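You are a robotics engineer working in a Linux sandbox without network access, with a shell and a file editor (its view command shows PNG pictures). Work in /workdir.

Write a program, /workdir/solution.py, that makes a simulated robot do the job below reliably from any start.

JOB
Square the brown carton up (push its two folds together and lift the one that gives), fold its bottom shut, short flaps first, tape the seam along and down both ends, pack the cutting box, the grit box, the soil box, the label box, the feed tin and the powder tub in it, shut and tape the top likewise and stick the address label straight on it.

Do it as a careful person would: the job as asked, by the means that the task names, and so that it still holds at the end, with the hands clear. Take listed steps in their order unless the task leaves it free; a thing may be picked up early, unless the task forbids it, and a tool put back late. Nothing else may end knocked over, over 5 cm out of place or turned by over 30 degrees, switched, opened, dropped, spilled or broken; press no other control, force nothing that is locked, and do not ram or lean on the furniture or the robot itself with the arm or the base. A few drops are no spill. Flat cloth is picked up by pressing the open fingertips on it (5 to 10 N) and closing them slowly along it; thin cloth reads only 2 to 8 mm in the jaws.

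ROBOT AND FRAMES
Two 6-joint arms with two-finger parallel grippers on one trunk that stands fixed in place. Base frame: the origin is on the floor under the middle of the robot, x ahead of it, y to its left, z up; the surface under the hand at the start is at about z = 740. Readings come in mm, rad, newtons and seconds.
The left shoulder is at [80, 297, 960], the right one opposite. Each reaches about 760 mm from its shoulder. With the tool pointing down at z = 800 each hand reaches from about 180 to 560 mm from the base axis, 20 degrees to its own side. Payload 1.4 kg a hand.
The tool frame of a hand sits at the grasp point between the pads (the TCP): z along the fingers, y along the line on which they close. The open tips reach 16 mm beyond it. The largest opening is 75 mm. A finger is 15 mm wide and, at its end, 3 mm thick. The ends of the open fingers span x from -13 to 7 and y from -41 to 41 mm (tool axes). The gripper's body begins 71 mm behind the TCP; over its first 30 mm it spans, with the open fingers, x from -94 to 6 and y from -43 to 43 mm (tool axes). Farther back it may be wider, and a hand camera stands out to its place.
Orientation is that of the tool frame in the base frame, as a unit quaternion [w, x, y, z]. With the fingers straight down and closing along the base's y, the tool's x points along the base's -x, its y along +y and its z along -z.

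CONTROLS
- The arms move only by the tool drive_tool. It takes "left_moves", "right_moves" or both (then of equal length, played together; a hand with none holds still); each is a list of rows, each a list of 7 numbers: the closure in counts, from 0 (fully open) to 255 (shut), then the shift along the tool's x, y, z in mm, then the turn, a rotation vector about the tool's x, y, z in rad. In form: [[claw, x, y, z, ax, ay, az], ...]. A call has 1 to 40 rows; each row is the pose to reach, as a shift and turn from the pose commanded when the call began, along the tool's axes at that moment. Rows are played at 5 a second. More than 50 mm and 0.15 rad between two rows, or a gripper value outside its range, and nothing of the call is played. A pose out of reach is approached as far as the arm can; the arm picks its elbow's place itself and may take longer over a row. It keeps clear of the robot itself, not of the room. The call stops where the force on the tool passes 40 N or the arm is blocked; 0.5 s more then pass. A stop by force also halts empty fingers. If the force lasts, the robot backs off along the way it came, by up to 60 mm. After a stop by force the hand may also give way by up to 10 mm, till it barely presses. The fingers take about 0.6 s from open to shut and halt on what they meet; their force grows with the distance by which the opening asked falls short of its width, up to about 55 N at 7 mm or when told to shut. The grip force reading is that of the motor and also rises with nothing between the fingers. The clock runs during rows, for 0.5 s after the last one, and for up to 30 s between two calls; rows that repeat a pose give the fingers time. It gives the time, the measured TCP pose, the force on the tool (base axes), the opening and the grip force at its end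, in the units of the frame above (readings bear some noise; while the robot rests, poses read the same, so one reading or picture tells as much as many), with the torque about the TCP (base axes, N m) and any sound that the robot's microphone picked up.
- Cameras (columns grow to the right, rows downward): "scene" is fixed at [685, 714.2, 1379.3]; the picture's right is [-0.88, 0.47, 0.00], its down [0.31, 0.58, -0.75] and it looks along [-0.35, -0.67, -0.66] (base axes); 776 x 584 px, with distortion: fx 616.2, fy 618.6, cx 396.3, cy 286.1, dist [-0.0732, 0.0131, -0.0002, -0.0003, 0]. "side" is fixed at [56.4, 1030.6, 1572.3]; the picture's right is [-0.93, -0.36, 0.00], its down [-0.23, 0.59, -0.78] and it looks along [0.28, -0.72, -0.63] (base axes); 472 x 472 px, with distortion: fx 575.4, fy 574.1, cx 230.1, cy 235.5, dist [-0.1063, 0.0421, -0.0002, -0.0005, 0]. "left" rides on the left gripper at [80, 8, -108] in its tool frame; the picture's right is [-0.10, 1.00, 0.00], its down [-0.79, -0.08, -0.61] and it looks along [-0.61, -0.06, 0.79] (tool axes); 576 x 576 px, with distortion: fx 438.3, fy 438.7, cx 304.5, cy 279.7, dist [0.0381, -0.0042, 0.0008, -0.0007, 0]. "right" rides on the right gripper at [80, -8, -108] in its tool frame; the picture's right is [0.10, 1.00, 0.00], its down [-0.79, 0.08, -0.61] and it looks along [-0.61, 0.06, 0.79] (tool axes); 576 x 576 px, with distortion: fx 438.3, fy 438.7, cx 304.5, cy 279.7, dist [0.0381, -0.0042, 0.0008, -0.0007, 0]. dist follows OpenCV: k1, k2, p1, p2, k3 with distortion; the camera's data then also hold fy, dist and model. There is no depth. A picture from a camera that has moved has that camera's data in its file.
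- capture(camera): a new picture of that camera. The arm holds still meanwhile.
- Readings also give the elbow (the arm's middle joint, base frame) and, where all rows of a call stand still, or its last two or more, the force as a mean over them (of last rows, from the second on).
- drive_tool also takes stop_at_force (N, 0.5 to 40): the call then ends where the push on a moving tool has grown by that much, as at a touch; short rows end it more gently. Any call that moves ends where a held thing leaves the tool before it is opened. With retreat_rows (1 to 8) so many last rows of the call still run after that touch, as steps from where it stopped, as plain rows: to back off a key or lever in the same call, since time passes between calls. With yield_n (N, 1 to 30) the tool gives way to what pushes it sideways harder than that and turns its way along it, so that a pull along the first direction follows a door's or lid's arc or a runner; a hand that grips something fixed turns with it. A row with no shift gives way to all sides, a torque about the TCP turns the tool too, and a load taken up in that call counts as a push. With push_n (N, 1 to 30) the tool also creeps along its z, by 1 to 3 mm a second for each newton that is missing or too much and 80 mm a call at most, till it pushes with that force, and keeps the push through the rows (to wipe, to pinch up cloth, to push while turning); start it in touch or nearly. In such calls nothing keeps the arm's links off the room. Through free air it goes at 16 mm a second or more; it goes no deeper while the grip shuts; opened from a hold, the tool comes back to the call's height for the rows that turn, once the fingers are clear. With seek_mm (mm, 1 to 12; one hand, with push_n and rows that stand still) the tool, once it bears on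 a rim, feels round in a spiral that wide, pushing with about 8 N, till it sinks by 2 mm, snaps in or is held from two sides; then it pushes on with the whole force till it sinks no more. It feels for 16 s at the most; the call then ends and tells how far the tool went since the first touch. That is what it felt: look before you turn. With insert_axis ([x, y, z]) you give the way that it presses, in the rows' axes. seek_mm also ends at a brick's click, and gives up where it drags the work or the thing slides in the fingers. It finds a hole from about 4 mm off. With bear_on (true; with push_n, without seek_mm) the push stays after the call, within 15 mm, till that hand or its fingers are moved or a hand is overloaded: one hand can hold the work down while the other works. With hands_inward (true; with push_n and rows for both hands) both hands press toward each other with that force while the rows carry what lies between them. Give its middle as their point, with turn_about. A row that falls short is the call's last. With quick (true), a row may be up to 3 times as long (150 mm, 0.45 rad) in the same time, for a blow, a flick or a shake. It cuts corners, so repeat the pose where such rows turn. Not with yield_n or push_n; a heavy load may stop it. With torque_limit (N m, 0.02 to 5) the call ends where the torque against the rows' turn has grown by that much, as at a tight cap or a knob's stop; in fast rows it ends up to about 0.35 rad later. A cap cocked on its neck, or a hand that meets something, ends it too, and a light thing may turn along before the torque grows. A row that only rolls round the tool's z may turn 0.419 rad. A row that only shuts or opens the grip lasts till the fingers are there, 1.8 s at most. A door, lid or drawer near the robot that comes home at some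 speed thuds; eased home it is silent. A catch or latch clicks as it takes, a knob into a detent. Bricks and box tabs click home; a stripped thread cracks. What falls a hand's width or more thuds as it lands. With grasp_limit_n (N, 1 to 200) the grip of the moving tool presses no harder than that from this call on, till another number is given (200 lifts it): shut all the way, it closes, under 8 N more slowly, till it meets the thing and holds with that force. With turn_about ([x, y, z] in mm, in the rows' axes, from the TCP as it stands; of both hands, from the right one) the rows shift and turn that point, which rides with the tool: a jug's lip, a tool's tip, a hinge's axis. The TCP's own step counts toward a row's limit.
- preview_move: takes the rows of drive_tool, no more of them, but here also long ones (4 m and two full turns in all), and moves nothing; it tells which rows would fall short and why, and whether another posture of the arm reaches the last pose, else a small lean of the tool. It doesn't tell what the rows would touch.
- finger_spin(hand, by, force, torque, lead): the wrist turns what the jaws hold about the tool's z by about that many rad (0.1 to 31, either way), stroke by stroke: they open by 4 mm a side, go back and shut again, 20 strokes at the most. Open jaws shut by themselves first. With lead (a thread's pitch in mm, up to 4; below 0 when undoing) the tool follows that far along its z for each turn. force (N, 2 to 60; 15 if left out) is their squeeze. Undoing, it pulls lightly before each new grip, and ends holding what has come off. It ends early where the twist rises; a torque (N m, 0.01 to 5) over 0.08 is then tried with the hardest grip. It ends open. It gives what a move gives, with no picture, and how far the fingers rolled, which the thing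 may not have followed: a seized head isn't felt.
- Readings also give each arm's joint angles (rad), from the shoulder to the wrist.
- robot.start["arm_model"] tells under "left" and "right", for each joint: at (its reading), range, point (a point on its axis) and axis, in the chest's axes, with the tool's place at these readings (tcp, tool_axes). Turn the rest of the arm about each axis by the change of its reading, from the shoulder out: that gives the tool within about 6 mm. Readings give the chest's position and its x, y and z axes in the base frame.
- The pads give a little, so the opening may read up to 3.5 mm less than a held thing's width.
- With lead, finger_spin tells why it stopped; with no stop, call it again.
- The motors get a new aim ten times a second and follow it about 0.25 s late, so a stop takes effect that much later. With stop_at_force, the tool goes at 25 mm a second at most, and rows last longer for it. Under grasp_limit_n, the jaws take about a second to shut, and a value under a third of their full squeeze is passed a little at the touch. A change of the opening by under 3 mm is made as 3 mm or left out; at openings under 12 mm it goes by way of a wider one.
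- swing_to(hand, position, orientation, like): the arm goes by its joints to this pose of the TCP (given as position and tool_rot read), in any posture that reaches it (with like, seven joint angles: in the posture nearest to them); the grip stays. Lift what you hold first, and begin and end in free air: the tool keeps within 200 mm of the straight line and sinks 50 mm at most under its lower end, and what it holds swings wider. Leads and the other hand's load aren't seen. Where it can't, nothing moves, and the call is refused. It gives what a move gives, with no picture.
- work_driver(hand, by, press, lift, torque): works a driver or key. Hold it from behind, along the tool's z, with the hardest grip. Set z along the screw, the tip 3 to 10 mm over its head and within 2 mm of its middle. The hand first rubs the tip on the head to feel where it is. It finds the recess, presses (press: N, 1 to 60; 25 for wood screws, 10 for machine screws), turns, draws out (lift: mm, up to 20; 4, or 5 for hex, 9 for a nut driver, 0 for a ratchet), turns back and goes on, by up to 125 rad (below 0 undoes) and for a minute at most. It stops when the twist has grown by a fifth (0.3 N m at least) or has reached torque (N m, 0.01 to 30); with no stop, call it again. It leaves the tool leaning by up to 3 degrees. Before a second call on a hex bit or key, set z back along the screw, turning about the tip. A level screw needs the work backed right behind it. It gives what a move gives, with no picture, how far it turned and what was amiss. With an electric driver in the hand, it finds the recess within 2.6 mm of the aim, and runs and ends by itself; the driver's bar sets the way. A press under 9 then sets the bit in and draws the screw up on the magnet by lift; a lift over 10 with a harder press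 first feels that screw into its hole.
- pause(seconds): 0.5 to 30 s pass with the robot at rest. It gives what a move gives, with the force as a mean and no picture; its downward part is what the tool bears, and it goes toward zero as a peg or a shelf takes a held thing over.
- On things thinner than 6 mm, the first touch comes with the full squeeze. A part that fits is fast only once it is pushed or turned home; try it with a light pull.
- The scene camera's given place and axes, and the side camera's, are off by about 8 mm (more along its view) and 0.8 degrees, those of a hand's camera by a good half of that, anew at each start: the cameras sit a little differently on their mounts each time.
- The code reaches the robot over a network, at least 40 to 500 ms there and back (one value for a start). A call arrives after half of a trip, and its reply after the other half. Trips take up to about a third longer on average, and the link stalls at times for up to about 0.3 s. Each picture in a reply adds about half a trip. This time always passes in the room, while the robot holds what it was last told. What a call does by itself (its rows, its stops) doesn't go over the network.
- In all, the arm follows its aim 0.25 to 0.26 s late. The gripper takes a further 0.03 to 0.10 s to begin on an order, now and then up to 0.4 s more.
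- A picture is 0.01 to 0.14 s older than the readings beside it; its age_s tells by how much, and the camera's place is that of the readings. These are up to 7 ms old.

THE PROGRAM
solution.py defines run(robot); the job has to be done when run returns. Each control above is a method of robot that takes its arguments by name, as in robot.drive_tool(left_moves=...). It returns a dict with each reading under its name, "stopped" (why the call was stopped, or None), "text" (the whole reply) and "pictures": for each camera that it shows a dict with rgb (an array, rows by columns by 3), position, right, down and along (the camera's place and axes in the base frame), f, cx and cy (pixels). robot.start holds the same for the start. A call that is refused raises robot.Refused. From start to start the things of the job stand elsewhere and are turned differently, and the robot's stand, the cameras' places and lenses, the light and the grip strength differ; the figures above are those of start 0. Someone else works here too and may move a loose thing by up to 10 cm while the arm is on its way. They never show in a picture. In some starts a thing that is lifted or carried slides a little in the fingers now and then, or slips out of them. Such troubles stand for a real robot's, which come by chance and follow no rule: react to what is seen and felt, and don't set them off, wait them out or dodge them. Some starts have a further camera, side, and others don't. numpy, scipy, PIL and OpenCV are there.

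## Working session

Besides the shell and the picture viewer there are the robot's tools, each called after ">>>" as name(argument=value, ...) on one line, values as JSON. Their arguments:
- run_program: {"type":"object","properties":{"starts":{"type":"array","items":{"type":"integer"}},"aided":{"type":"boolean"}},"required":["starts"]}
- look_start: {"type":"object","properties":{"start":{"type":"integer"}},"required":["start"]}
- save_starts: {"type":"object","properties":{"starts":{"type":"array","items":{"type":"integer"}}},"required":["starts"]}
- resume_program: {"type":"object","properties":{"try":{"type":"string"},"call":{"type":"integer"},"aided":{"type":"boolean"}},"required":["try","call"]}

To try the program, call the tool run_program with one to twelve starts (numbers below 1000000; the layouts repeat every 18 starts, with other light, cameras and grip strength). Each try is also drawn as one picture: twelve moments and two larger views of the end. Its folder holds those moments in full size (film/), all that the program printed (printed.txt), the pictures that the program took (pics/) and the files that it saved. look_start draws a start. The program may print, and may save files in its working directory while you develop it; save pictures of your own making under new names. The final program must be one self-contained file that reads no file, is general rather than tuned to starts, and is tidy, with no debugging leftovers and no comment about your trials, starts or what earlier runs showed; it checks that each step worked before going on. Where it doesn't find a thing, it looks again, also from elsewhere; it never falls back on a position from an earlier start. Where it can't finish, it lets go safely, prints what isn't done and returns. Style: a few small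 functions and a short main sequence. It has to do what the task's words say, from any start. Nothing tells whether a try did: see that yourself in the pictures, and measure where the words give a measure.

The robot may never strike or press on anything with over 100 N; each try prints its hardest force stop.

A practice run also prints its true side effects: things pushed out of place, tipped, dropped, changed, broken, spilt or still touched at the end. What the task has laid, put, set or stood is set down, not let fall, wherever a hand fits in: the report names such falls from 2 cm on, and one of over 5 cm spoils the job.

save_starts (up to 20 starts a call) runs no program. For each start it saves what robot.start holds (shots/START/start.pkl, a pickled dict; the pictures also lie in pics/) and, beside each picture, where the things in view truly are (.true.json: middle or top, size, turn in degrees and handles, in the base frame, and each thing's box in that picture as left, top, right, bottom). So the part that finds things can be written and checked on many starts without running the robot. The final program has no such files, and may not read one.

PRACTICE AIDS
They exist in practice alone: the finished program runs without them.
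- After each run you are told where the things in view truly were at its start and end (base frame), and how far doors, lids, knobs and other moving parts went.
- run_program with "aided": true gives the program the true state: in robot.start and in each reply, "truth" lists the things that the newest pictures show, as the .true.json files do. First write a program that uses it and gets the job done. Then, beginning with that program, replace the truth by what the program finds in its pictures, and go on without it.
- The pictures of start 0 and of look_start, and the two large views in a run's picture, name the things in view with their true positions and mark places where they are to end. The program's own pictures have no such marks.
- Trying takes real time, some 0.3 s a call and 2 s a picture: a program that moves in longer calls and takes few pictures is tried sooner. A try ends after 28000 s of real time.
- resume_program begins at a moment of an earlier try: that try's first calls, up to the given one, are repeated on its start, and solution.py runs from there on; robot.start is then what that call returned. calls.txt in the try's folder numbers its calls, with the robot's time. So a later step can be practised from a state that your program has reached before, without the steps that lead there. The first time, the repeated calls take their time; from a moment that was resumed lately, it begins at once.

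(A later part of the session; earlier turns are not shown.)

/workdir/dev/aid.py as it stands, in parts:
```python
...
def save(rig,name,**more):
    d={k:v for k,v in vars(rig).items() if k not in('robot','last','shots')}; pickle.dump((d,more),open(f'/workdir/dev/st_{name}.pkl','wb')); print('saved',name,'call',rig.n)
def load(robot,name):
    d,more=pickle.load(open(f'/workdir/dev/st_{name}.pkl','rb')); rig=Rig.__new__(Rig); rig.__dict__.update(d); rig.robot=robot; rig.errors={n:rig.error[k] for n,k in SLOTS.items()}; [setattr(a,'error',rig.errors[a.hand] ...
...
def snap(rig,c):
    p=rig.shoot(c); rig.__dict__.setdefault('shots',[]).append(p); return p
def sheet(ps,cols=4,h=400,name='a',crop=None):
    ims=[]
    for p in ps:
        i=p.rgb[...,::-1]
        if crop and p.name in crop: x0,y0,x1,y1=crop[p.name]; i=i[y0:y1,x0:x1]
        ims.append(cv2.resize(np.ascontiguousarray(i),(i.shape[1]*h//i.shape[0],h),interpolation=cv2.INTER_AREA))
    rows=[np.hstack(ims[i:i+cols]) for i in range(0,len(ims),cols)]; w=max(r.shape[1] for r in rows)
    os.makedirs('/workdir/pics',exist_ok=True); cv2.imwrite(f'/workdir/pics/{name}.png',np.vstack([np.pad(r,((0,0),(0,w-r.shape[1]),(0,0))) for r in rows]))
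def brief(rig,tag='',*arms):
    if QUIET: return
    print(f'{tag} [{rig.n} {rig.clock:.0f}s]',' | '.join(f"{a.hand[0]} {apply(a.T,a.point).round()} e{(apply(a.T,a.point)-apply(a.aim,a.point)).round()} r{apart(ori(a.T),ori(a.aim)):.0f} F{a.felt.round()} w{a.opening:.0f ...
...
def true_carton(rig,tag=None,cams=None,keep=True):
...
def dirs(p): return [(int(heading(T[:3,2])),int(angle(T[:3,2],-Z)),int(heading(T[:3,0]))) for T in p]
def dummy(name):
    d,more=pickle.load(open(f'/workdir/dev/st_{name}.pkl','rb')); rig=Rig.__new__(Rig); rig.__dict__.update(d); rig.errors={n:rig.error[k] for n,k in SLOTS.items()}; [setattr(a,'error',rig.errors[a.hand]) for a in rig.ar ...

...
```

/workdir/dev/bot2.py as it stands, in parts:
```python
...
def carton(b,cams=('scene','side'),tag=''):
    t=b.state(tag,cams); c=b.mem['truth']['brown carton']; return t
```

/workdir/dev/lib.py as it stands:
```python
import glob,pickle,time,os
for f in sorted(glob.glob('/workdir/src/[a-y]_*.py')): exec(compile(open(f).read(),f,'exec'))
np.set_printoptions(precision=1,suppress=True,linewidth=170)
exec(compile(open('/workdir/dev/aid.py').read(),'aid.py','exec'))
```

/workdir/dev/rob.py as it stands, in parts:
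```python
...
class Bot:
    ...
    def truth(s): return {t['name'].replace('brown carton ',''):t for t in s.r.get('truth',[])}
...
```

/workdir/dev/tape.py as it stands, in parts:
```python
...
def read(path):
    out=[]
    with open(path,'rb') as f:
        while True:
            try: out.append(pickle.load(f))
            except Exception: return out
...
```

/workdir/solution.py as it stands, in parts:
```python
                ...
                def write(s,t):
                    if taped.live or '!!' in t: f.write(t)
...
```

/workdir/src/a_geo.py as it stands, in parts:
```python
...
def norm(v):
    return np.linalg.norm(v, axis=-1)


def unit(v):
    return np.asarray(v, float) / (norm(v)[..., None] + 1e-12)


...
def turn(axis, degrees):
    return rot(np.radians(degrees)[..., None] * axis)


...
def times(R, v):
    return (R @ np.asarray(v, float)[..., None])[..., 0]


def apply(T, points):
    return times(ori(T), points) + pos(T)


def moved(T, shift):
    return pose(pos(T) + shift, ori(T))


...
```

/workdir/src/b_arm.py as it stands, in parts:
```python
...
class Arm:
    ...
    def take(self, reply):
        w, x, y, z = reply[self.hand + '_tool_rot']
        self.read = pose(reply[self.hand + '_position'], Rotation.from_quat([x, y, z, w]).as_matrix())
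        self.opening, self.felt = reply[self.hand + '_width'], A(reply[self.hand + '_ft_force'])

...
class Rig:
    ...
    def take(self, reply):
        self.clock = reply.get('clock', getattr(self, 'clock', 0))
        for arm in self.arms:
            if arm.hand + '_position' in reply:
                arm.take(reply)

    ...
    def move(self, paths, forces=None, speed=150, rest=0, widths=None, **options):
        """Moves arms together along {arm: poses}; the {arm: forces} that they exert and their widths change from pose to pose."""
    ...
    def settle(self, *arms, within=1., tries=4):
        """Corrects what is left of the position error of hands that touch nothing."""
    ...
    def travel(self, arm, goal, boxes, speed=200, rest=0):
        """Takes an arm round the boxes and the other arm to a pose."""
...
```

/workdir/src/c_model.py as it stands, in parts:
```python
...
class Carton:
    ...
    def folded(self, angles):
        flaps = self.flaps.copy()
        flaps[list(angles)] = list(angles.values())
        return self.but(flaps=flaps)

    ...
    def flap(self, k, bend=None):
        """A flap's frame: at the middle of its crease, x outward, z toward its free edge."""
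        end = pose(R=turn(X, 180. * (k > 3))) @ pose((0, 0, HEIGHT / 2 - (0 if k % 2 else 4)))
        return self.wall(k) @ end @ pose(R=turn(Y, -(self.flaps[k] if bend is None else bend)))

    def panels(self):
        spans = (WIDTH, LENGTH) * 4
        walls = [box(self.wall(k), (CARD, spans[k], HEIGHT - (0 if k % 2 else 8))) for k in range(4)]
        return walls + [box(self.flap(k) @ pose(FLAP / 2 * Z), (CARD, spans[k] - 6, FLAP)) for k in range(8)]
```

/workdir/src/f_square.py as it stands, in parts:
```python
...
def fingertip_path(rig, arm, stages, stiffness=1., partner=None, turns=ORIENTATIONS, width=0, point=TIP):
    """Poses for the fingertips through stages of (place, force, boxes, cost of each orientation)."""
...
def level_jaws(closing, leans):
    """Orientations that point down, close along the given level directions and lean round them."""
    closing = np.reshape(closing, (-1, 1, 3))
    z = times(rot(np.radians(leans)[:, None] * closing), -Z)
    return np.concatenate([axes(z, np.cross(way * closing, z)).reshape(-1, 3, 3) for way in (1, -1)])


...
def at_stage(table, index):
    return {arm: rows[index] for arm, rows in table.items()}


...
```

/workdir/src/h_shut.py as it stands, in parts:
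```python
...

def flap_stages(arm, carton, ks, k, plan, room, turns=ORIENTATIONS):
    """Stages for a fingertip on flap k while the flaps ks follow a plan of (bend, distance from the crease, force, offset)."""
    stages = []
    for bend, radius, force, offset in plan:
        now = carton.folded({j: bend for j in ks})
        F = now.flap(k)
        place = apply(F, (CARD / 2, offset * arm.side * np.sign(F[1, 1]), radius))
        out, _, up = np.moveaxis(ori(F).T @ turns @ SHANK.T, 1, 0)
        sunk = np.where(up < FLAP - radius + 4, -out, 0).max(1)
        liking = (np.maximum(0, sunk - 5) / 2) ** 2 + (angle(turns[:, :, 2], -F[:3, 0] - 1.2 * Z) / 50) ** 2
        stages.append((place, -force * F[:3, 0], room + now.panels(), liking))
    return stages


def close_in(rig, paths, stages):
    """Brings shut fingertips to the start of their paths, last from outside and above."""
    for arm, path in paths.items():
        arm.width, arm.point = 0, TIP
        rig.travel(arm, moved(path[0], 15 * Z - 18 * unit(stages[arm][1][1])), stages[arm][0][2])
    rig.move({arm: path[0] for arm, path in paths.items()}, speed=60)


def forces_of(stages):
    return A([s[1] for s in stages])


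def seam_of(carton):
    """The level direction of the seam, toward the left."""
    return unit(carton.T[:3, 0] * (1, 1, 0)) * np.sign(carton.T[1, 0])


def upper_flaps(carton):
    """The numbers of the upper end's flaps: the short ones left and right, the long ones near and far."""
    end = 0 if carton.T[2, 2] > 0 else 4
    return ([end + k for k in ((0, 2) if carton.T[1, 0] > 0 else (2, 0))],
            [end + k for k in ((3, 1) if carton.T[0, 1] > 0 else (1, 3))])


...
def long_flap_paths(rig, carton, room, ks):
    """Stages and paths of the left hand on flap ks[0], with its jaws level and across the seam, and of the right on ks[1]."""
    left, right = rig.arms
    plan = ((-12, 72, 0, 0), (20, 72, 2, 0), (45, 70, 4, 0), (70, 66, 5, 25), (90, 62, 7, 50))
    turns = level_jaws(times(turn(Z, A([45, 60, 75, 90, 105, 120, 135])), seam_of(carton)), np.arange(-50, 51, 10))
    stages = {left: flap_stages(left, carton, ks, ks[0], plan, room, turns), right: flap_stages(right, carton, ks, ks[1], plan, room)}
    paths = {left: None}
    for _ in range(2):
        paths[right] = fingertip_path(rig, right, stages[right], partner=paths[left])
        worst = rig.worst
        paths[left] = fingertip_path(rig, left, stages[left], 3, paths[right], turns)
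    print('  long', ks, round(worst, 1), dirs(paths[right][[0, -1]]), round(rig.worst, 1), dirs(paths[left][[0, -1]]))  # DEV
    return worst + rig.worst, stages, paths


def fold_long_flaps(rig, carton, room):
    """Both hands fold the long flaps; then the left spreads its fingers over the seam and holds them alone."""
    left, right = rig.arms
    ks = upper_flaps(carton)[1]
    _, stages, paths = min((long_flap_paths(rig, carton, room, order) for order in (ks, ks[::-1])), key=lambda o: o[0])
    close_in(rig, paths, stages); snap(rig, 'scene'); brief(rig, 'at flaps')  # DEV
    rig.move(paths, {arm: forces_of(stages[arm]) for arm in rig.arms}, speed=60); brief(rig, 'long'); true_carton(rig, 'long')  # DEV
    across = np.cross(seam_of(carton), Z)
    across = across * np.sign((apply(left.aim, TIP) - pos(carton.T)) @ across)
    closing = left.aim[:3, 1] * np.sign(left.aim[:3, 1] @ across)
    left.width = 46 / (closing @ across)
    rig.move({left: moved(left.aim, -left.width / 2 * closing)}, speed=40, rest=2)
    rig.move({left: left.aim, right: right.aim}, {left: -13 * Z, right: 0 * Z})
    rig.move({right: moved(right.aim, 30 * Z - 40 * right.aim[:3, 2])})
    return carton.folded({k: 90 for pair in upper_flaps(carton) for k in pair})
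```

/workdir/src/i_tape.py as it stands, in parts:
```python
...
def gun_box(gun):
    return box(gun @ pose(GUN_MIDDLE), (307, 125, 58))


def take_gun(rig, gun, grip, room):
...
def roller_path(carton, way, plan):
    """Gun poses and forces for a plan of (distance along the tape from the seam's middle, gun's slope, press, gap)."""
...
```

```bash
cd /workdir; cat dev/log*.txt
```

```text
tape 090008_0 replays 0
start [97 146s] at [ 389. -117.  876.] x [ 24. -97.   0.] z [ -0.   0. 100.] corner 88 [100.  -2. 100.  -1.   0.   0.   0.   0.]
  long [3, 1] 81.8 [(92, 31, 122), (92, 31, 141)] 1.6 [(-31, 49, 148), (-31, 49, 148)]
  long [1, 3] 0.4 [(7, 33, 108), (7, 33, 108)] 6.9 [(-91, 49, 88), (-91, 49, 88)]
at flaps [100 156s] l [489. -95. 988.] e[-1.  1. -9.] r1 F[ 3. -2.  0.] w0 | r [ 289. -138.  996.] e[ 1.  1. -1.] r0 F[-1. -1.  1.] w0
at flaps [102 158s] l [492. -94. 999.] e[2. 2. 2.] r0 F[ 0. -1. -1.] w0 | r [ 287. -139.  997.] e[-1.  0.  0.] r0 F[ 1.  0. -2.] w0
at [104 158s] at [ 389. -117.  876.] x [ 24. -97.   0.] z [ -0.   0. 100.] corner 88 [100.  -2. 100.  -1.   0.   0.   0.   0.]
long1 [105 160s] l [ 468. -101.  992.] e[16.  4. -3.] r3 F[-0.  3. -2.] w0 | r [ 317. -131.  989.] e[-10.  -1.  -6.] r3 F[-6. -1.  2.] w0
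long [107 160s] at [ 387. -119.  876.] x [ 23. -97.  -0.] z [ -0.  -0. 100.] corner 88 [ 99.  10. 100.  12.   0.   0.   0.   0.]
   room 42.0
long2 [108 161s] l [ 457. -105.  989.] e[30.  7. 11.] r6 F[10.  1.  5.] w0 | r [ 334. -126.  969.] e[-17.  -3.  -8.] r4 F[-7. -1.  6.] w0
long [110 161s] at [ 389. -118.  876.] x [ 23. -97.  -0.] z [  0.  -0. 100.] corner 88 [ 99.  22. 100.  35.   0.   0.   0.   0.]
   room 36.0
long3 [111 163s] l [450. -96. 975.] e[41. -6. 24.] r11 F[ 9. -3.  7.] w0 | r [ 349. -130.  944.] e[-21.  14.  -7.] r6 F[-5.  3.  8.] w0
long [113 163s] at [ 386. -123.  876.] x [ 23. -97.  -0.] z [ -0.  -0. 100.] corner 90 [98. 26. 94. 75.  0.  0.  0.  0.]
   room 49.0
long4 [114 165s] l [447. -85. 969.] e[ 45. -19.  40.] r14 F[ 8. -9. 11.] w0 | r [ 357. -140.  932.] e[-19.  29.   3.] r8 F[-5.  6. 11.] w0
long [116 165s] at [ 386. -124.  876.] x [ 23. -97.  -0.] z [ -0.  -0. 100.] corner 92 [98. 32. 94. 90.  0.  0.  0.  0.]
   room 52.0
```

View /workdir/pics/a.png

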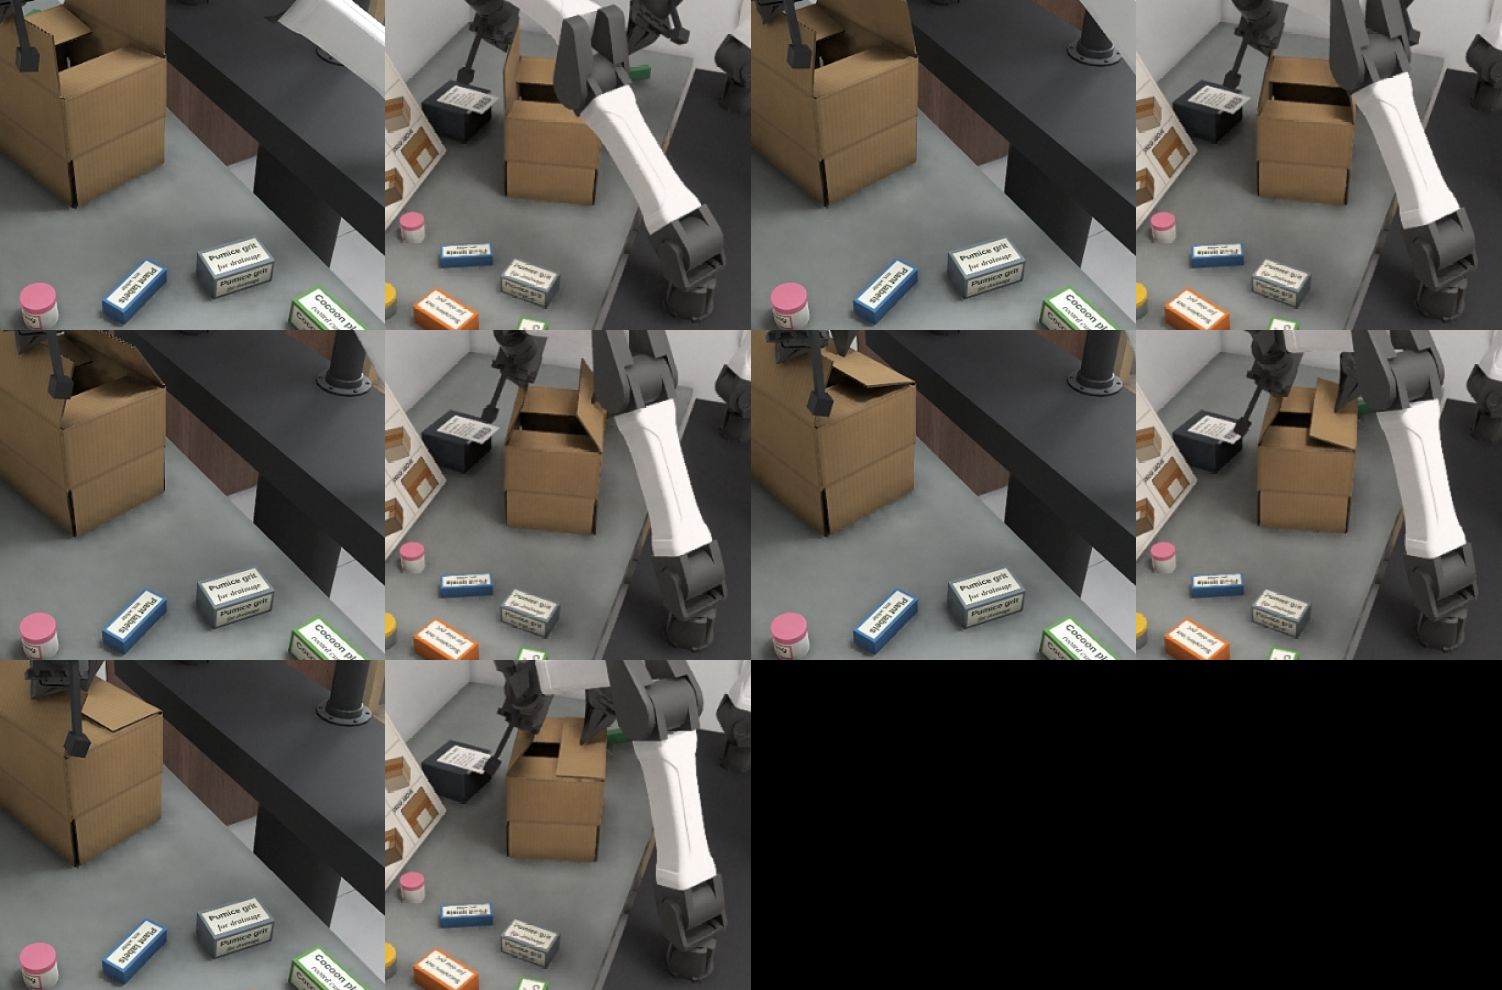

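```bash
cd /workdir/dev; cat > t3.py <<'E'
from lib import *
import tape
T=tape.read('/workdir/dev/tapes/090008_0.pkl')
rig,m=dummy('pre')
for n,a,r in T[1:]:
    if n=='drive_tool' and 'left_position' in r:
        rig.take(r); l=rig.left
        print(r['clock'],'L',A(r['left_ft_force']),A(r['left_ft_torque'])*100,np.degrees(r['left_joint angles']).round(),'R',A(r['right_ft_force']),A(r['right_ft_torque'])*100, 'cam',apply(l.T,(80,8,-108)).round())
last=[r for n,a,r in T if n=='drive_tool'][-1]; print(last['text'])
E
python t3.py
```

```text
152.0 L [-6.5  2.8 -1.1] [ 2. -3.  8.] [ 33.  56.   0.  24.  71.  50. -46.] R [ 0.7 -0.6  0.9] [-4. -4. -2.] cam [ 496.   68. 1008.]
154.4 L [-3.8  2.5 -1. ] [-1. -2.  5.] [ 33.  57.   0.  23.  71.  50. -46.] R [-0.1 -0.1  1.5] [-1.  4.  4.] cam [ 497.   67. 1008.]
155.7 L [ 2.8 -1.7  0.1] [ 1.  2. -2.] [ 34.  56.   0.  25.  66.  50. -45.] R [-0.8 -0.6  1.2] [-2. -2. -3.] cam [ 500.   51. 1008.]
156.7 L [ 4.2 -1.8 -0.4] [ 8.  5. -1.] [ 34.  55.   0.  23.  66.  50. -45.] R [1.3 2.3 3. ] [-1.  1. -3.] cam [ 503.   49. 1022.]
157.7 L [ 0.4 -1.3 -0.8] [ 1. -5. -1.] [ 34.  54.   0.  27.  65.  50. -45.] R [ 0.8  0.2 -2.2] [ 0. -4.  3.] cam [ 502.   53. 1016.]
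159.8 L [-0.3  3.  -1.8] [-2. -8.  7.] [ 37.  41.   0.  52.  48.  54. -41.] R [-6.2 -0.6  1.6] [ 3.  0. -9.] cam [ 474.   45. 1010.]
161.3 L [9.7 0.7 5.3] [-5. -9. -6.] [ 38.  35.   0.  66.  38.  56. -40.] R [-7.2 -0.7  5.7] [-2.  2. -8.] cam [ 458.   42. 1005.]
163.1 L [ 8.6 -3.3  6.8] [ 5.  0. -2.] [ 38.  28.   0.  81.  24.  57. -41.] R [-4.8  3.2  7.8] [6. 2. 1.] cam [452.  52. 985.]
164.7 L [ 7.5 -8.7 11.2] [63. 25. 45.] [ 37.  24.   0.  91.  16.  56. -42.] R [-4.7  5.5 11. ] [ 4. -6. -7.] cam [448.  64. 973.]
clock: 164.7
left_position: [438.8, -73.0, 978.5]
left_tool_rot: [0.41, 0.646, 0.595, -0.246]
left_ft_force: [7.5, -8.7, 11.2]
left_ft_torque: [0.63, 0.25, 0.45]
left_width: 0.0
left_grasp_force: 41.9
left_joint angles: [0.651, 0.421, 0.0, 1.583, 0.278, 0.986, -0.728]
left_elbow: [162.0, 223.1, 1201.0]
right_position: [345.8, -145.6, 930.7]
right_tool_rot: [0.139, 0.508, 0.827, 0.199]
right_ft_force: [-4.7, 5.5, 11.0]
right_ft_torque: [0.04, -0.06, -0.07]
right_width: 0.0
right_grasp_force: 42.3
right_joint angles: [0.344, -0.18, 0.0, 2.297, 0.536, 1.539, 1.454]
right_elbow: [33.9, -308.9, 1220.0]
left joints allow a turn about the tool's z of: [1.222, -2.793]
right joints allow a turn about the tool's z of: [0.524, -3.665]
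chest position: [-0.2, 0.2, 959.9]
chest axes: [[1.0, 0.0, 0.0003], [0.0, 1.0, 0.0], [-0.0003, 0.0, 1.0]]
```

```bash
cd /workdir; cat > dev/exp.py <<'E'
from lib import *
REPLAY=False
def run(robot):
    rig,m=load(robot,'pre'); c=m.c; room=m.room+[gun_box(m.gun)]; carton=c
    left, right = rig.arms
    c=true_carton(rig,'start')
    ks = upper_flaps(c)[1]
    plan = ((-12, 74, 0, 0), (3, 74, 3, 0), (20, 74, 5, 0), (35,74,5,0),(50, 72, 5, 0), (70, 68, 5, 0), (90, 64, 7, 0))
    turns = level_jaws(times(turn(Z, A([45, 60, 75, 90, 105, 120, 135])), seam_of(carton)), np.arange(-50, 51, 10))
    ks=[1,3]
    stages = {left: flap_stages(left, c, ks, ks[0], plan, room, turns), right: flap_stages(right, c, ks, ks[1], plan, room)}
    paths = {left: None}
    for _ in range(2):
        paths[right] = fingertip_path(rig, right, stages[right], partner=paths[left])
        paths[left] = fingertip_path(rig, left, stages[left], 3, paths[right], turns)
    print(dirs(paths[left]),dirs(paths[right]))
    close_in(rig, paths, stages); rig.settle(left,right,within=2,tries=2); brief(rig, 'at flaps')
    extra={a:0 for a in rig.arms}
    for i in range(1,len(plan)):
        F={a:forces_of(stages[a])[i] for a in rig.arms}
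        rig.move({a:p[i] for a,p in paths.items()}, {a: F[a]+extra[a]*unit(F[a]) for a in rig.arms}, speed=60); brief(rig, f'long{i} {[round(norm(a.force),1) for a in rig.arms]}'); t=true_carton(rig, 'long')
        print('     ',[apply(inv(t.flap(k)),apply(a.T,TIP)).round() for a,k in zip(rig.arms,ks)])
        for a in rig.arms: extra[a]=np.clip(extra[a]+.2*(apply(a.aim,TIP)-apply(a.T,TIP))@unit(F[a]),0,10)
    sheet(rig.shots[2:],4,330,crop={'scene':(250,40,600,340),'side':(130,30,430,300)})
E
rm -f dev/log*
```

```text
(no output)
```

>>> resume_program(try="061_start0", call=95, aided=true)

```text
start 0: the program ran to its end; ended at 169 s after 25 calls; force stops 0; side effects: pk carton back bottom is still touched; pk carton front bottom is still touched; picture: runs/063_start0/film.png
truly, at the start (base frame, mm): brown carton middle [429.0, 21.0, 742.0], turned -90.0 degrees; cutting box middle [272.0, 385.0, 760.0], turned 95.0 degrees; brown carton inside top [384.0, 21.0, 828.0], turned -90.0 degrees; grit box middle [316.0, 240.0, 759.0], turned 174.0 degrees; soil box middle [412.0, 363.0, 760.0], turned -18.0 degrees; label box middle [443.0, 209.0, 752.0], turned 26.0 degrees; feed tin middle [526.0, 367.0, 759.0], turned 14.0 degrees; powder tub middle [561.0, 184.0, 760.0], turned 93.0 degrees; address label middle [611.0, -191.0, 815.0], turned -98.0 degrees; brown carton front bottom flap middle [335.0, 22.0, 742.0], turned to 0.0 degrees (shut 90.0, open 0.0); brown carton left bottom flap middle [339.0, 57.0, 749.0], turned to 0.0 degrees (shut 90.0, open 0.0); brown carton back bottom flap middle [334.0, -148.0, 752.0], turned to 0.0 degrees (shut 90.0, open 0.0); brown carton left wall middle [429.0, 56.0, 749.0], turned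 to 2.0 degrees (shut 90.0, open 0.0); brown carton back wall middle [428.0, -149.0, 752.0], turned to 178.0 degrees (shut 90.0, open 0.0); brown carton left top flap middle [519.0, 56.0, 749.0], turned to 0.0 degrees (shut 90.0, open 0.0); brown carton front top flap middle [523.0, 21.0, 742.0], turned to 0.0 degrees (shut 90.0, open 0.0)
truly, at the end (base frame, mm): brown carton middle [304.0, -142.0, 876.0], turned -79.0 degrees; cutting box middle [272.0, 385.0, 760.0], turned 95.0 degrees; brown carton inside top [389.0, -125.0, 921.0], turned -79.0 degrees; grit box middle [316.0, 240.0, 759.0], turned 174.0 degrees; soil box middle [412.0, 363.0, 760.0], turned -18.0 degrees; label box middle [443.0, 209.0, 752.0], turned 26.0 degrees; feed tin middle [526.0, 367.0, 759.0], turned 14.0 degrees; powder tub middle [561.0, 184.0, 760.0], turned 93.0 degrees; address label middle [611.0, -191.0, 815.0], turned -98.0 degrees; brown carton front bottom flap middle [346.0, -133.0, 927.0], turned to 90.4 degrees (shut 90.0, open 0.0); brown carton back bottom flap middle [433.0, -122.0, 927.0], turned to 90.4 degrees (shut 90.0, open 0.0); brown carton left bottom flap middle [372.0, -51.0, 920.0], turned to 94.6 degrees (shut 90.0, open 0.0); brown carton back wall middle [475.0, -114.0, 876.0], turned to 92.3 degrees (shut 90.0, open 0.0); brown carton right bottom flap middle [407.0, -205.0, 917.0], turned to 97.9 degrees (shut 90.0, open 0.0); brown carton left wall middle [365.0, -8.0, 876.0], turned to 87.7 degrees (shut 90.0, open 0.0); brown carton right wall middle [414.0, -247.0, 876.0], turned to 87.7 degrees (shut 90.0, open 0.0)
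truly, parts that move: brown carton front bottom flap turns from 90 (shut) to 0 (open) degrees: 0 at the start, -1.4 to 90.4 on the way, 90.4 at the end; brown carton left bottom flap turns from 90 (shut) to 0 (open) degrees: 0 at the start, 0 to 99.6 on the way, 94.6 at the end; brown carton back bottom flap turns from 90 (shut) to 0 (open) degrees: 0 at the start, -1.5 to 90.4 on the way, 90.4 at the end; brown carton left wall turns from 90 (shut) to 0 (open) degrees: 2 at the start, 2 to 87.7 on the way, 87.7 at the end; brown carton back wall turns from 90 (shut) to 0 (open) degrees: 178 at the start, 92.3 to 178 on the way, 92.3 at the end; brown carton left top flap turns from 90 (shut) to 0 (open) degrees: 0 at the start, 0 to 0 on the way, 0 at the end; brown carton front top flap turns from 90 (shut) to 0 (open) degrees: 0 at the start, 0 to 0 on the way, 0 at the end; brown carton right bottom flap turns from 90 (shut) to 0 (open) degrees: 100.2 at the start, 97.9 to 100.2 on the way, 97.9 at the end
```

```bash
cd /workdir; cat dev/log*.txt
```

```text
tape 090238_0 replays 0
start [97 146s] at [ 389. -117.  876.] x [ 24. -97.   0.] z [ -0.   0. 100.] corner 88 [100.  -2. 100.  -1.   0.   0.   0.   0.]
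[(-106, 49, -106), (-106, 49, -106), (-106, 49, -106), (-106, 40, -106), (-106, 40, -106), (-106, 40, -106), (-106, 30, -106)] [(20, 20, -50), (20, 20, -50), (20, 20, -50), (20, 20, -50), (20, 20, -50), (20, 20, -50), (20, 20, -50)]
at flaps [102 160s] l [479. -88. 983.] e[-11.   8. -16.] r3 F[-1.  1.  0.] w0 | r [ 288. -138.  998.] e[ 0.  1. -1.] r0 F[-1.  0.  2.] w0
long1 [np.float64(3.0), np.float64(3.0)] [103 162s] l [472. -99. 995.] e[ 0.  1. -6.] r1 F[10. -2. -0.] w0 | r [ 307. -133. 1000.] e[ 1.  1. -1.] r0 F[-4. -1. -2.] w0
long [105 162s] at [ 392. -127.  882.] x [ 21. -98.  -1.] z [ -6.  -2. 100.] corner 88 [100.   6. 100.   7.   0.   0.   0.   0.]
      [array([10., 15., 56.]), array([-0., -8., 72.])]
long2 [np.float64(5.0), np.float64(5.0)] [106 163s] l [ 463. -101.  987.] e[ 12.   5. -10.] r2 F[14. -1.  2.] w0 | r [ 323. -128.  996.] e[-4.  1. -1.] r1 F[-8. -1.  0.] w0
long [108 163s] at [ 392. -127.  879.] x [ 20. -98.  -0.] z [ -3.  -1. 100.] corner 88 [98. 15. 95. 19.  0.  0.  0.  0.]
      [array([ 7., 15., 56.]), array([ 1., -9., 72.])]
long3 [np.float64(6.8), np.float64(5.6)] [109 164s] l [ 445. -104.  978.] e[ 11.   6. -11.] r2 F[11.  1.  2.] w0 | r [ 340. -125.  985.] e[-4. -0. -4.] r1 F[-5.  0.  3.] w0
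long [111 164s] at [ 386. -129.  876.] x [ 20. -98.  -0.] z [ -0.  -0. 100.] corner 88 [98. 32. 95. 38.  0.  0.  0.  0.]
      [array([ 6., 16., 56.]), array([ 2., -9., 72.])]
long4 [np.float64(7.5), np.float64(5.7)] [112 166s] l [ 429. -107.  965.] e[  7.   5. -10.] r2 F[10. -1.  6.] w0 | r [ 354. -122.  969.] e[-2. -0. -6.] r1 F[-4. -1.  4.] w0
long [114 166s] at [ 385. -129.  876.] x [ 20. -98.   0.] z [ -0.   0. 100.] corner 88 [98. 54. 95. 56.  0.  0.  0.  0.]
      [array([ 8., 16., 54.]), array([ 2., -9., 71.])]
long5 [np.float64(7.1), np.float64(5.1)] [115 167s] l [ 419. -110.  939.] e[  6.   5. -13.] r2 F[6. 1. 6.] w0 | r [ 364. -121.  949.] e[-2. -1. -3.] r0 F[-3. -0.  5.] w0
long [117 167s] at [ 385. -129.  876.] x [ 20. -98.   0.] z [ -0.  -0. 100.] corner 88 [98. 85. 95. 75.  0.  0.  0.  0.]
      [array([ 8., 15., 51.]), array([ 4., -9., 71.])]
long6 [np.float64(7.1), np.float64(7.0)] [118 169s] l [ 422. -110.  932.] e[10.  6.  3.] r3 F[-2.  6.  6.] w0 | r [ 370. -120.  933.] e[ 4. -0.  4.] r1 F[-1. -1. 11.] w0
long [120 169s] at [ 389. -128.  876.] x [ 20. -98.  -0.] z [  0.  -0. 100.] corner 88 [98. 90. 95. 90.  0.  0.  0.  0.]
      [array([ 6., 15., 51.]), array([ 6., -8., 69.])]
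```

```bash
cd /workdir; python - <<'E'
import re
s=open('src/h_shut.py').read()
s=s.replace("offset * arm.side * np.sign(F[1, 1])","offset * np.sign(F[1, 1])").replace("def flap_stages(arm, carton,","def flap_stages(carton,").replace("flap_stages(arm, carton","flap_stages(carton").replace("flap_stages(left, carton","flap_stages(carton").replace("flap_stages(right, carton","flap_stages(carton")
s=s.replace("plan = ((-12, 72, 0, 0), (20, 72, 2, 0), (45, 70, 4, 0), (70, 66, 5, 25), (90, 62, 7, 50))","plan = [(*p, 50) for p in ((-16, 72, 0), (0, 72, 2), (20, 72, 5), (45, 71, 6), (68, 68, 6), (90, 64, 7))]")
s=s.replace("""    rig.move({arm: path[0] for arm, path in paths.items()}, speed=60)
""","""    rig.move({arm: path[0] for arm, path in paths.items()}, speed=60)
    rig.settle(*paths, within=2.5, tries=2)


def press_along(rig, paths, stages):
    \"\"\"Takes the fingertips through their stages, pressing harder where one falls behind.\"\"\"
    extra = dict.fromkeys(paths, 0)
    for i in range(1, len(stages[rig.left])):
        forces = {arm: stages[arm][i][1] + extra[arm] * unit(stages[arm][i][1]) for arm in paths}
        rig.move(at_stage(paths, i), forces, speed=60); brief(rig, 'press')  # DEV
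        for arm in paths:
            lag = (apply(arm.aim, TIP) - apply(arm.T, TIP)) @ unit(forces[arm]) - 5
            extra[arm] = np.clip(extra[arm] + .2 * lag, 0, 9)
""")
s=s.replace("""    rig.move(paths, {arm: forces_of(stages[arm]) for arm in rig.arms}, speed=60); brief(rig, 'long'); true_carton(rig, 'long')  # DEV""","""    press_along(rig, paths, stages); true_carton(rig, 'long')  # DEV""")
open('src/h_shut.py','w').write(s)
E
cat > dev/exp.py <<'E'
from lib import *
REPLAY=False
def run(robot):
    rig,m=load(robot,'pre'); c=m.c; room=m.room; gun=m.gun; home=m.home
    c=fold_long_flaps(rig,c,room+[gun_box(gun)]); c=true_carton(rig,'held'); brief(rig,'held'); sheet(rig.shots[-5:],3,400)
    if min(c.flaps[[1,3]])<85: return
    take_gun(rig,gun,TAPING_GRIP,room+c.panels())
    way=seam_of(c); H=LENGTH/2+CARD
    P,F=roller_path(c,way,[(-H-20-50,88,0,25)]); r=rig.right; r.point=apply(inv(TAPING_GRIP),(0,0,0))
    rig.travel(r,P[0],room+c.panels()); rig.settle(r,within=1.5,tries=3); brief(rig,'ready'); c=true_carton(rig,'ready'); snap(rig,'right')
    print(rig.truth['green tape gun'],apply(r.T@inv(TAPING_GRIP),GUN_MIDDLE))
    save(rig,'ready',c=c,room=room,gun=gun,home=home)
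    sheet(rig.shots[-3:],3,400)
E
rm -f dev/log*
```

```text
(no output)
```

>>> resume_program(try="061_start0", call=95, aided=true)

```text
start 0: the program ran to its end; ended at 171 s after 17 calls; force stops 0; side effects: pk carton back bottom is still touched; picture: runs/064_start0/film.png
truly, at the start (base frame, mm): brown carton middle [429.0, 21.0, 742.0], turned -90.0 degrees; cutting box middle [272.0, 385.0, 760.0], turned 95.0 degrees; brown carton inside top [384.0, 21.0, 828.0], turned -90.0 degrees; grit box middle [316.0, 240.0, 759.0], turned 174.0 degrees; soil box middle [412.0, 363.0, 760.0], turned -18.0 degrees; label box middle [443.0, 209.0, 752.0], turned 26.0 degrees; feed tin middle [526.0, 367.0, 759.0], turned 14.0 degrees; powder tub middle [561.0, 184.0, 760.0], turned 93.0 degrees; address label middle [611.0, -191.0, 815.0], turned -98.0 degrees; brown carton front bottom flap middle [335.0, 22.0, 742.0], turned to 0.0 degrees (shut 90.0, open 0.0); brown carton left bottom flap middle [339.0, 57.0, 749.0], turned to 0.0 degrees (shut 90.0, open 0.0); brown carton back bottom flap middle [334.0, -148.0, 752.0], turned to 0.0 degrees (shut 90.0, open 0.0); brown carton left wall middle [429.0, 56.0, 749.0], turned to 2.0 degrees (shut 90.0, open 0.0); brown carton back wall middle [428.0, -149.0, 752.0], turned to 178.0 degrees (shut 90.0, open 0.0); brown carton left top flap middle [519.0, 56.0, 749.0], turned to 0.0 degrees (shut 90.0, open 0.0); brown carton front top flap middle [523.0, 21.0, 742.0], turned to 0.0 degrees (shut 90.0, open 0.0)
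truly, at the end (base frame, mm): brown carton middle [294.0, -138.0, 876.0], turned -76.0 degrees; cutting box middle [272.0, 385.0, 760.0], turned 95.0 degrees; brown carton inside top [378.0, -116.0, 921.0], turned -76.0 degrees; grit box middle [316.0, 240.0, 759.0], turned 174.0 degrees; soil box middle [412.0, 363.0, 760.0], turned -18.0 degrees; label box middle [443.0, 209.0, 752.0], turned 26.0 degrees; feed tin middle [526.0, 367.0, 759.0], turned 14.0 degrees; powder tub middle [561.0, 184.0, 760.0], turned 93.0 degrees; address label middle [611.0, -191.0, 815.0], turned -98.0 degrees; brown carton left bottom flap middle [358.0, -44.0, 920.0], turned to 93.9 degrees (shut 90.0, open 0.0); brown carton front bottom flap middle [327.0, -130.0, 954.0], turned to 50.7 degrees (shut 90.0, open 0.0); brown carton back bottom flap middle [422.0, -112.0, 927.0], turned to 90.5 degrees (shut 90.0, open 0.0); brown carton left wall middle [349.0, -2.0, 876.0], turned to 87.7 degrees (shut 90.0, open 0.0); brown carton back wall middle [464.0, -101.0, 876.0], turned to 92.3 degrees (shut 90.0, open 0.0); brown carton right bottom flap middle [400.0, -196.0, 917.0], turned to 98.0 degrees (shut 90.0, open 0.0); brown carton left top flap middle [349.0, -2.0, 786.0], turned to 0.0 degrees (shut 90.0, open 0.0)
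truly, parts that move: brown carton front bottom flap turns from 90 (shut) to 0 (open) degrees: 0 at the start, -1.4 to 90.4 on the way, 50.7 at the end; brown carton left bottom flap turns from 90 (shut) to 0 (open) degrees: 0 at the start, 0 to 99.6 on the way, 93.9 at the end; brown carton back bottom flap turns from 90 (shut) to 0 (open) degrees: 0 at the start, -1.5 to 90.5 on the way, 90.5 at the end; brown carton left wall turns from 90 (shut) to 0 (open) degrees: 2 at the start, 2 to 87.7 on the way, 87.7 at the end; brown carton back wall turns from 90 (shut) to 0 (open) degrees: 178 at the start, 92.3 to 178 on the way, 92.3 at the end; brown carton left top flap turns from 90 (shut) to 0 (open) degrees: 0 at the start, 0 to 0 on the way, 0 at the end; brown carton front top flap turns from 90 (shut) to 0 (open) degrees: 0 at the start, 0 to 1.2 on the way, 1.1 at the end; brown carton right bottom flap turns from 90 (shut) to 0 (open) degrees: 100.2 at the start, 98 to 100.2 on the way, 98 at the end
```

```bash
cd /workdir; cat dev/log*.txt
```

```text
tape 090408_0 replays 0
  long [3, 1] 85.5 [(103, 74, -52), (100, 46, -37)] 5.3 [(-46, 49, 133), (-46, 49, 133)]
  long [1, 3] 0.6 [(27, 39, -63), (27, 39, -63)] 7.2 [(-106, 49, -106), (-106, 30, -106)]
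at flaps [100 160s] l [482. -46. 996.] e[-1.  0.  0.] r0 F[ 5. -1.  0.] w0 | r [272. -91. 994.] e[ 1.  1. -2.] r0 F[-1. -0.  1.] w0
press [101 161s] l [462. -51. 996.] e[-1.  0. -3.] r1 F[11. -1.  1.] w0 | r [ 293.  -83. 1000.] e[2. 3. 2.] r0 F[-4. -2. -0.] w0
press [102 162s] l [443. -54. 993.] e[ 3.  2. -2.] r1 F[8. 1. 2.] w0 | r [315. -83. 992.] e[ 0. -2. -3.] r1 F[-8. -2.  2.] w0
press [103 164s] l [413. -62. 975.] e[-1.  1. -3.] r0 F[ 9. -2.  5.] w0 | r [339. -77. 977.] e[-1. -2. -1.] r1 F[-5. -1.  5.] w0
press [104 165s] l [399. -66. 944.] e[ -3.   1. -10.] r1 F[ 8. -4.  6.] w0 | r [354. -73. 951.] e[ 1. -1. -3.] r0 F[-2.  0.  4.] w0
press [105 166s] l [399. -66. 932.] e[-1.  1.  4.] r0 F[ 1.  1. 12.] w0 | r [358. -72. 933.] e[ 4. -1.  4.] r1 F[-1. -0. 11.] w0
long [107 166s] at [ 387. -118.  876.] x [ 25. -97.   0.] z [ -0.   0. 100.] corner 88 [98. 90. 97. 90.  0.  0.  0.  1.]
held [112 170s] at [ 379. -120.  876.] x [ 25. -97.   0.] z [ -0.   0. 100.] corner 88 [98. 90. 94. 51.  0.  0.  0.  1.]
held [112 170s] l [397. -68. 935.] e[23. -8.  7.] r5 F[ 4. -1. 13.] w52 | r [333. -82. 988.] e[ 1.  0. -2.] r0 F[ 0. -0. -2.] w0
```

View /workdir/pics/a.png

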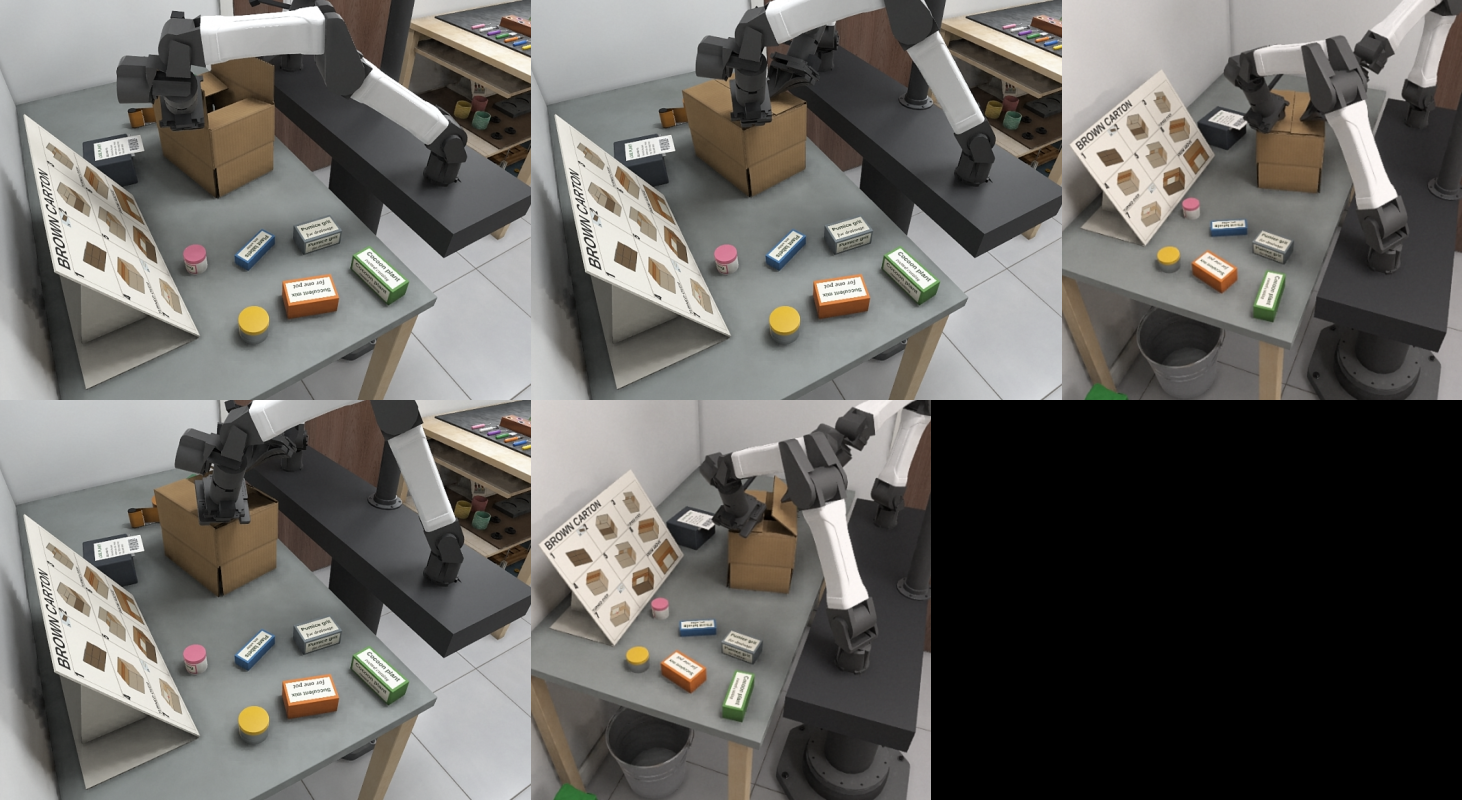

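```bash
cd /workdir; python - <<'E'
s=open('src/h_shut.py').read()
i=s.index("    across = np.cross(seam_of(carton), Z)")
s=s[:i]+'''    seam = seam_of(carton)
    across = np.cross(seam, Z) * np.sign((pos(left.aim) - pos(right.aim)) @ np.cross(seam, Z))
    rig.move({left: left.aim, right: [right.aim] + [moved(right.aim, -70 * seam)] * 2},
             {left: -10 * Z, right: [-5 * Z, -5 * Z - 3 * seam, -10 * Z]}, speed=60); brief(rig, 'aside'); true_carton(rig, 'aside')  # DEV
    closing = left.aim[:3, 1] * np.sign(left.aim[:3, 1] @ across)
    width = 48 / (closing @ across)
    over = moved(left.aim, -width / 2 * closing)
    rig.move({left: [left.aim, over, over]}, {left: [-4 * Z, -4 * Z - 3 * across, -13 * Z]}, speed=40, widths={left: [0, width, width]}); brief(rig, 'over'); true_carton(rig, 'over')  # DEV
    rig.move({right: [right.aim, moved(right.aim, 30 * Z - 40 * right.aim[:3, 2])]}, {right: 0 * Z})
    return carton.folded({k: 90 for pair in upper_flaps(carton) for k in pair})
'''
open('src/h_shut.py','w').write(s)
E
rm -f dev/log*
```

```text
(no output)
```

>>> resume_program(try="061_start0", call=95, aided=true)

```text
start 0: the program ran to its end; ended at 166 s after 12 calls; force stops 0; side effects: pk carton back bottom is still touched; pk carton front bottom is still touched; picture: runs/065_start0/film.png
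truly, at the start (base frame, mm): brown carton middle [429.0, 21.0, 742.0], turned -90.0 degrees; cutting box middle [272.0, 385.0, 760.0], turned 95.0 degrees; brown carton inside top [384.0, 21.0, 828.0], turned -90.0 degrees; grit box middle [316.0, 240.0, 759.0], turned 174.0 degrees; soil box middle [412.0, 363.0, 760.0], turned -18.0 degrees; label box middle [443.0, 209.0, 752.0], turned 26.0 degrees; feed tin middle [526.0, 367.0, 759.0], turned 14.0 degrees; powder tub middle [561.0, 184.0, 760.0], turned 93.0 degrees; address label middle [611.0, -191.0, 815.0], turned -98.0 degrees; brown carton front bottom flap middle [335.0, 22.0, 742.0], turned to 0.0 degrees (shut 90.0, open 0.0); brown carton left bottom flap middle [339.0, 57.0, 749.0], turned to 0.0 degrees (shut 90.0, open 0.0); brown carton back bottom flap middle [334.0, -148.0, 752.0], turned to 0.0 degrees (shut 90.0, open 0.0); brown carton left wall middle [429.0, 56.0, 749.0], turned to 2.0 degrees (shut 90.0, open 0.0); brown carton back wall middle [428.0, -149.0, 752.0], turned to 178.0 degrees (shut 90.0, open 0.0); brown carton left top flap middle [519.0, 56.0, 749.0], turned to 0.0 degrees (shut 90.0, open 0.0); brown carton front top flap middle [523.0, 21.0, 742.0], turned to 0.0 degrees (shut 90.0, open 0.0)
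truly, at the end (base frame, mm): brown carton middle [302.0, -136.0, 876.0], turned -76.0 degrees; cutting box middle [272.0, 385.0, 760.0], turned 95.0 degrees; brown carton inside top [386.0, -115.0, 921.0], turned -76.0 degrees; grit box middle [316.0, 240.0, 759.0], turned 174.0 degrees; soil box middle [412.0, 363.0, 760.0], turned -18.0 degrees; label box middle [443.0, 209.0, 752.0], turned 26.0 degrees; feed tin middle [526.0, 367.0, 759.0], turned 14.0 degrees; powder tub middle [561.0, 184.0, 760.0], turned 93.0 degrees; address label middle [611.0, -191.0, 815.0], turned -98.0 degrees; brown carton left bottom flap middle [366.0, -42.0, 920.0], turned to 93.9 degrees (shut 90.0, open 0.0); brown carton front bottom flap middle [343.0, -125.0, 927.0], turned to 90.4 degrees (shut 90.0, open 0.0); brown carton back bottom flap middle [430.0, -110.0, 927.0], turned to 90.5 degrees (shut 90.0, open 0.0); brown carton left wall middle [357.0, 0.0, 876.0], turned to 87.7 degrees (shut 90.0, open 0.0); brown carton back wall middle [471.0, -100.0, 876.0], turned to 92.3 degrees (shut 90.0, open 0.0); brown carton right bottom flap middle [407.0, -194.0, 917.0], turned to 98.0 degrees (shut 90.0, open 0.0); brown carton left top flap middle [357.0, 0.0, 786.0], turned to 0.0 degrees (shut 90.0, open 0.0)
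truly, parts that move: brown carton front bottom flap turns from 90 (shut) to 0 (open) degrees: 0 at the start, -1.4 to 90.4 on the way, 90.4 at the end; brown carton left bottom flap turns from 90 (shut) to 0 (open) degrees: 0 at the start, 0 to 99.6 on the way, 93.9 at the end; brown carton back bottom flap turns from 90 (shut) to 0 (open) degrees: 0 at the start, -1.5 to 90.5 on the way, 90.5 at the end; brown carton left wall turns from 90 (shut) to 0 (open) degrees: 2 at the start, 2 to 87.8 on the way, 87.7 at the end; brown carton back wall turns from 90 (shut) to 0 (open) degrees: 178 at the start, 92.2 to 178 on the way, 92.3 at the end; brown carton left top flap turns from 90 (shut) to 0 (open) degrees: 0 at the start, 0 to 0 on the way, 0 at the end; brown carton front top flap turns from 90 (shut) to 0 (open) degrees: 0 at the start, 0 to 1.2 on the way, 1.2 at the end; brown carton right bottom flap turns from 90 (shut) to 0 (open) degrees: 100.2 at the start, 98 to 100.2 on the way, 98 at the end
```

```bash
cd /workdir; tail -n +9 dev/log*.txt
```

```text
press [105 166s] l [399. -66. 932.] e[-1.  1.  4.] r0 F[ 2.  1. 12.] w0 | r [358. -72. 933.] e[ 4. -1.  5.] r1 F[-0.  1. 10.] w0
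long [107 166s] at [ 387. -118.  876.] x [ 24. -97.   0.] z [ -0.   0. 100.] corner 88 [98. 90. 94. 90.  0.  0.  0.  1.]
Traceback (most recent call last):
  File "solution.py", line 12, in run
    with contextlib.redirect_stdout(Out()): exp.run(taped)
                                            ~~~~~~~^^^^^^^
  File "/workdir/dev/exp.py", line 5, in run
    c=fold_long_flaps(rig,c,room+[gun_box(gun)]); c=true_carton(rig,'held'); brief(rig,'held'); sheet(rig.shots[-5:],3,400)
  File "/workdir/src/h_shut.py", line 102, in fold_long_flaps
    rig.move({left: left.aim, right: [right.aim] + [moved(right.aim, -70 * seam)] * 2},
    ~~~~~~~~^^^^^^^^^^^^^^^^^^^^^^^^^^^^^^^^^^^^^^^^^^^^^^^^^^^^^^^^^^^^^^^^^^^^^^^^^^^
  File "/workdir/src/b_arm.py", line 156, in move
    spans = np.max([np.max([norm(np.diff(apply(T, arm.point), axis=0)) / speed,
ValueError: setting an array element with a sequence. The requested array has an inhomogeneous shape after 1 dimensions. The detected shape was (2,) + inhomogeneous part.
```

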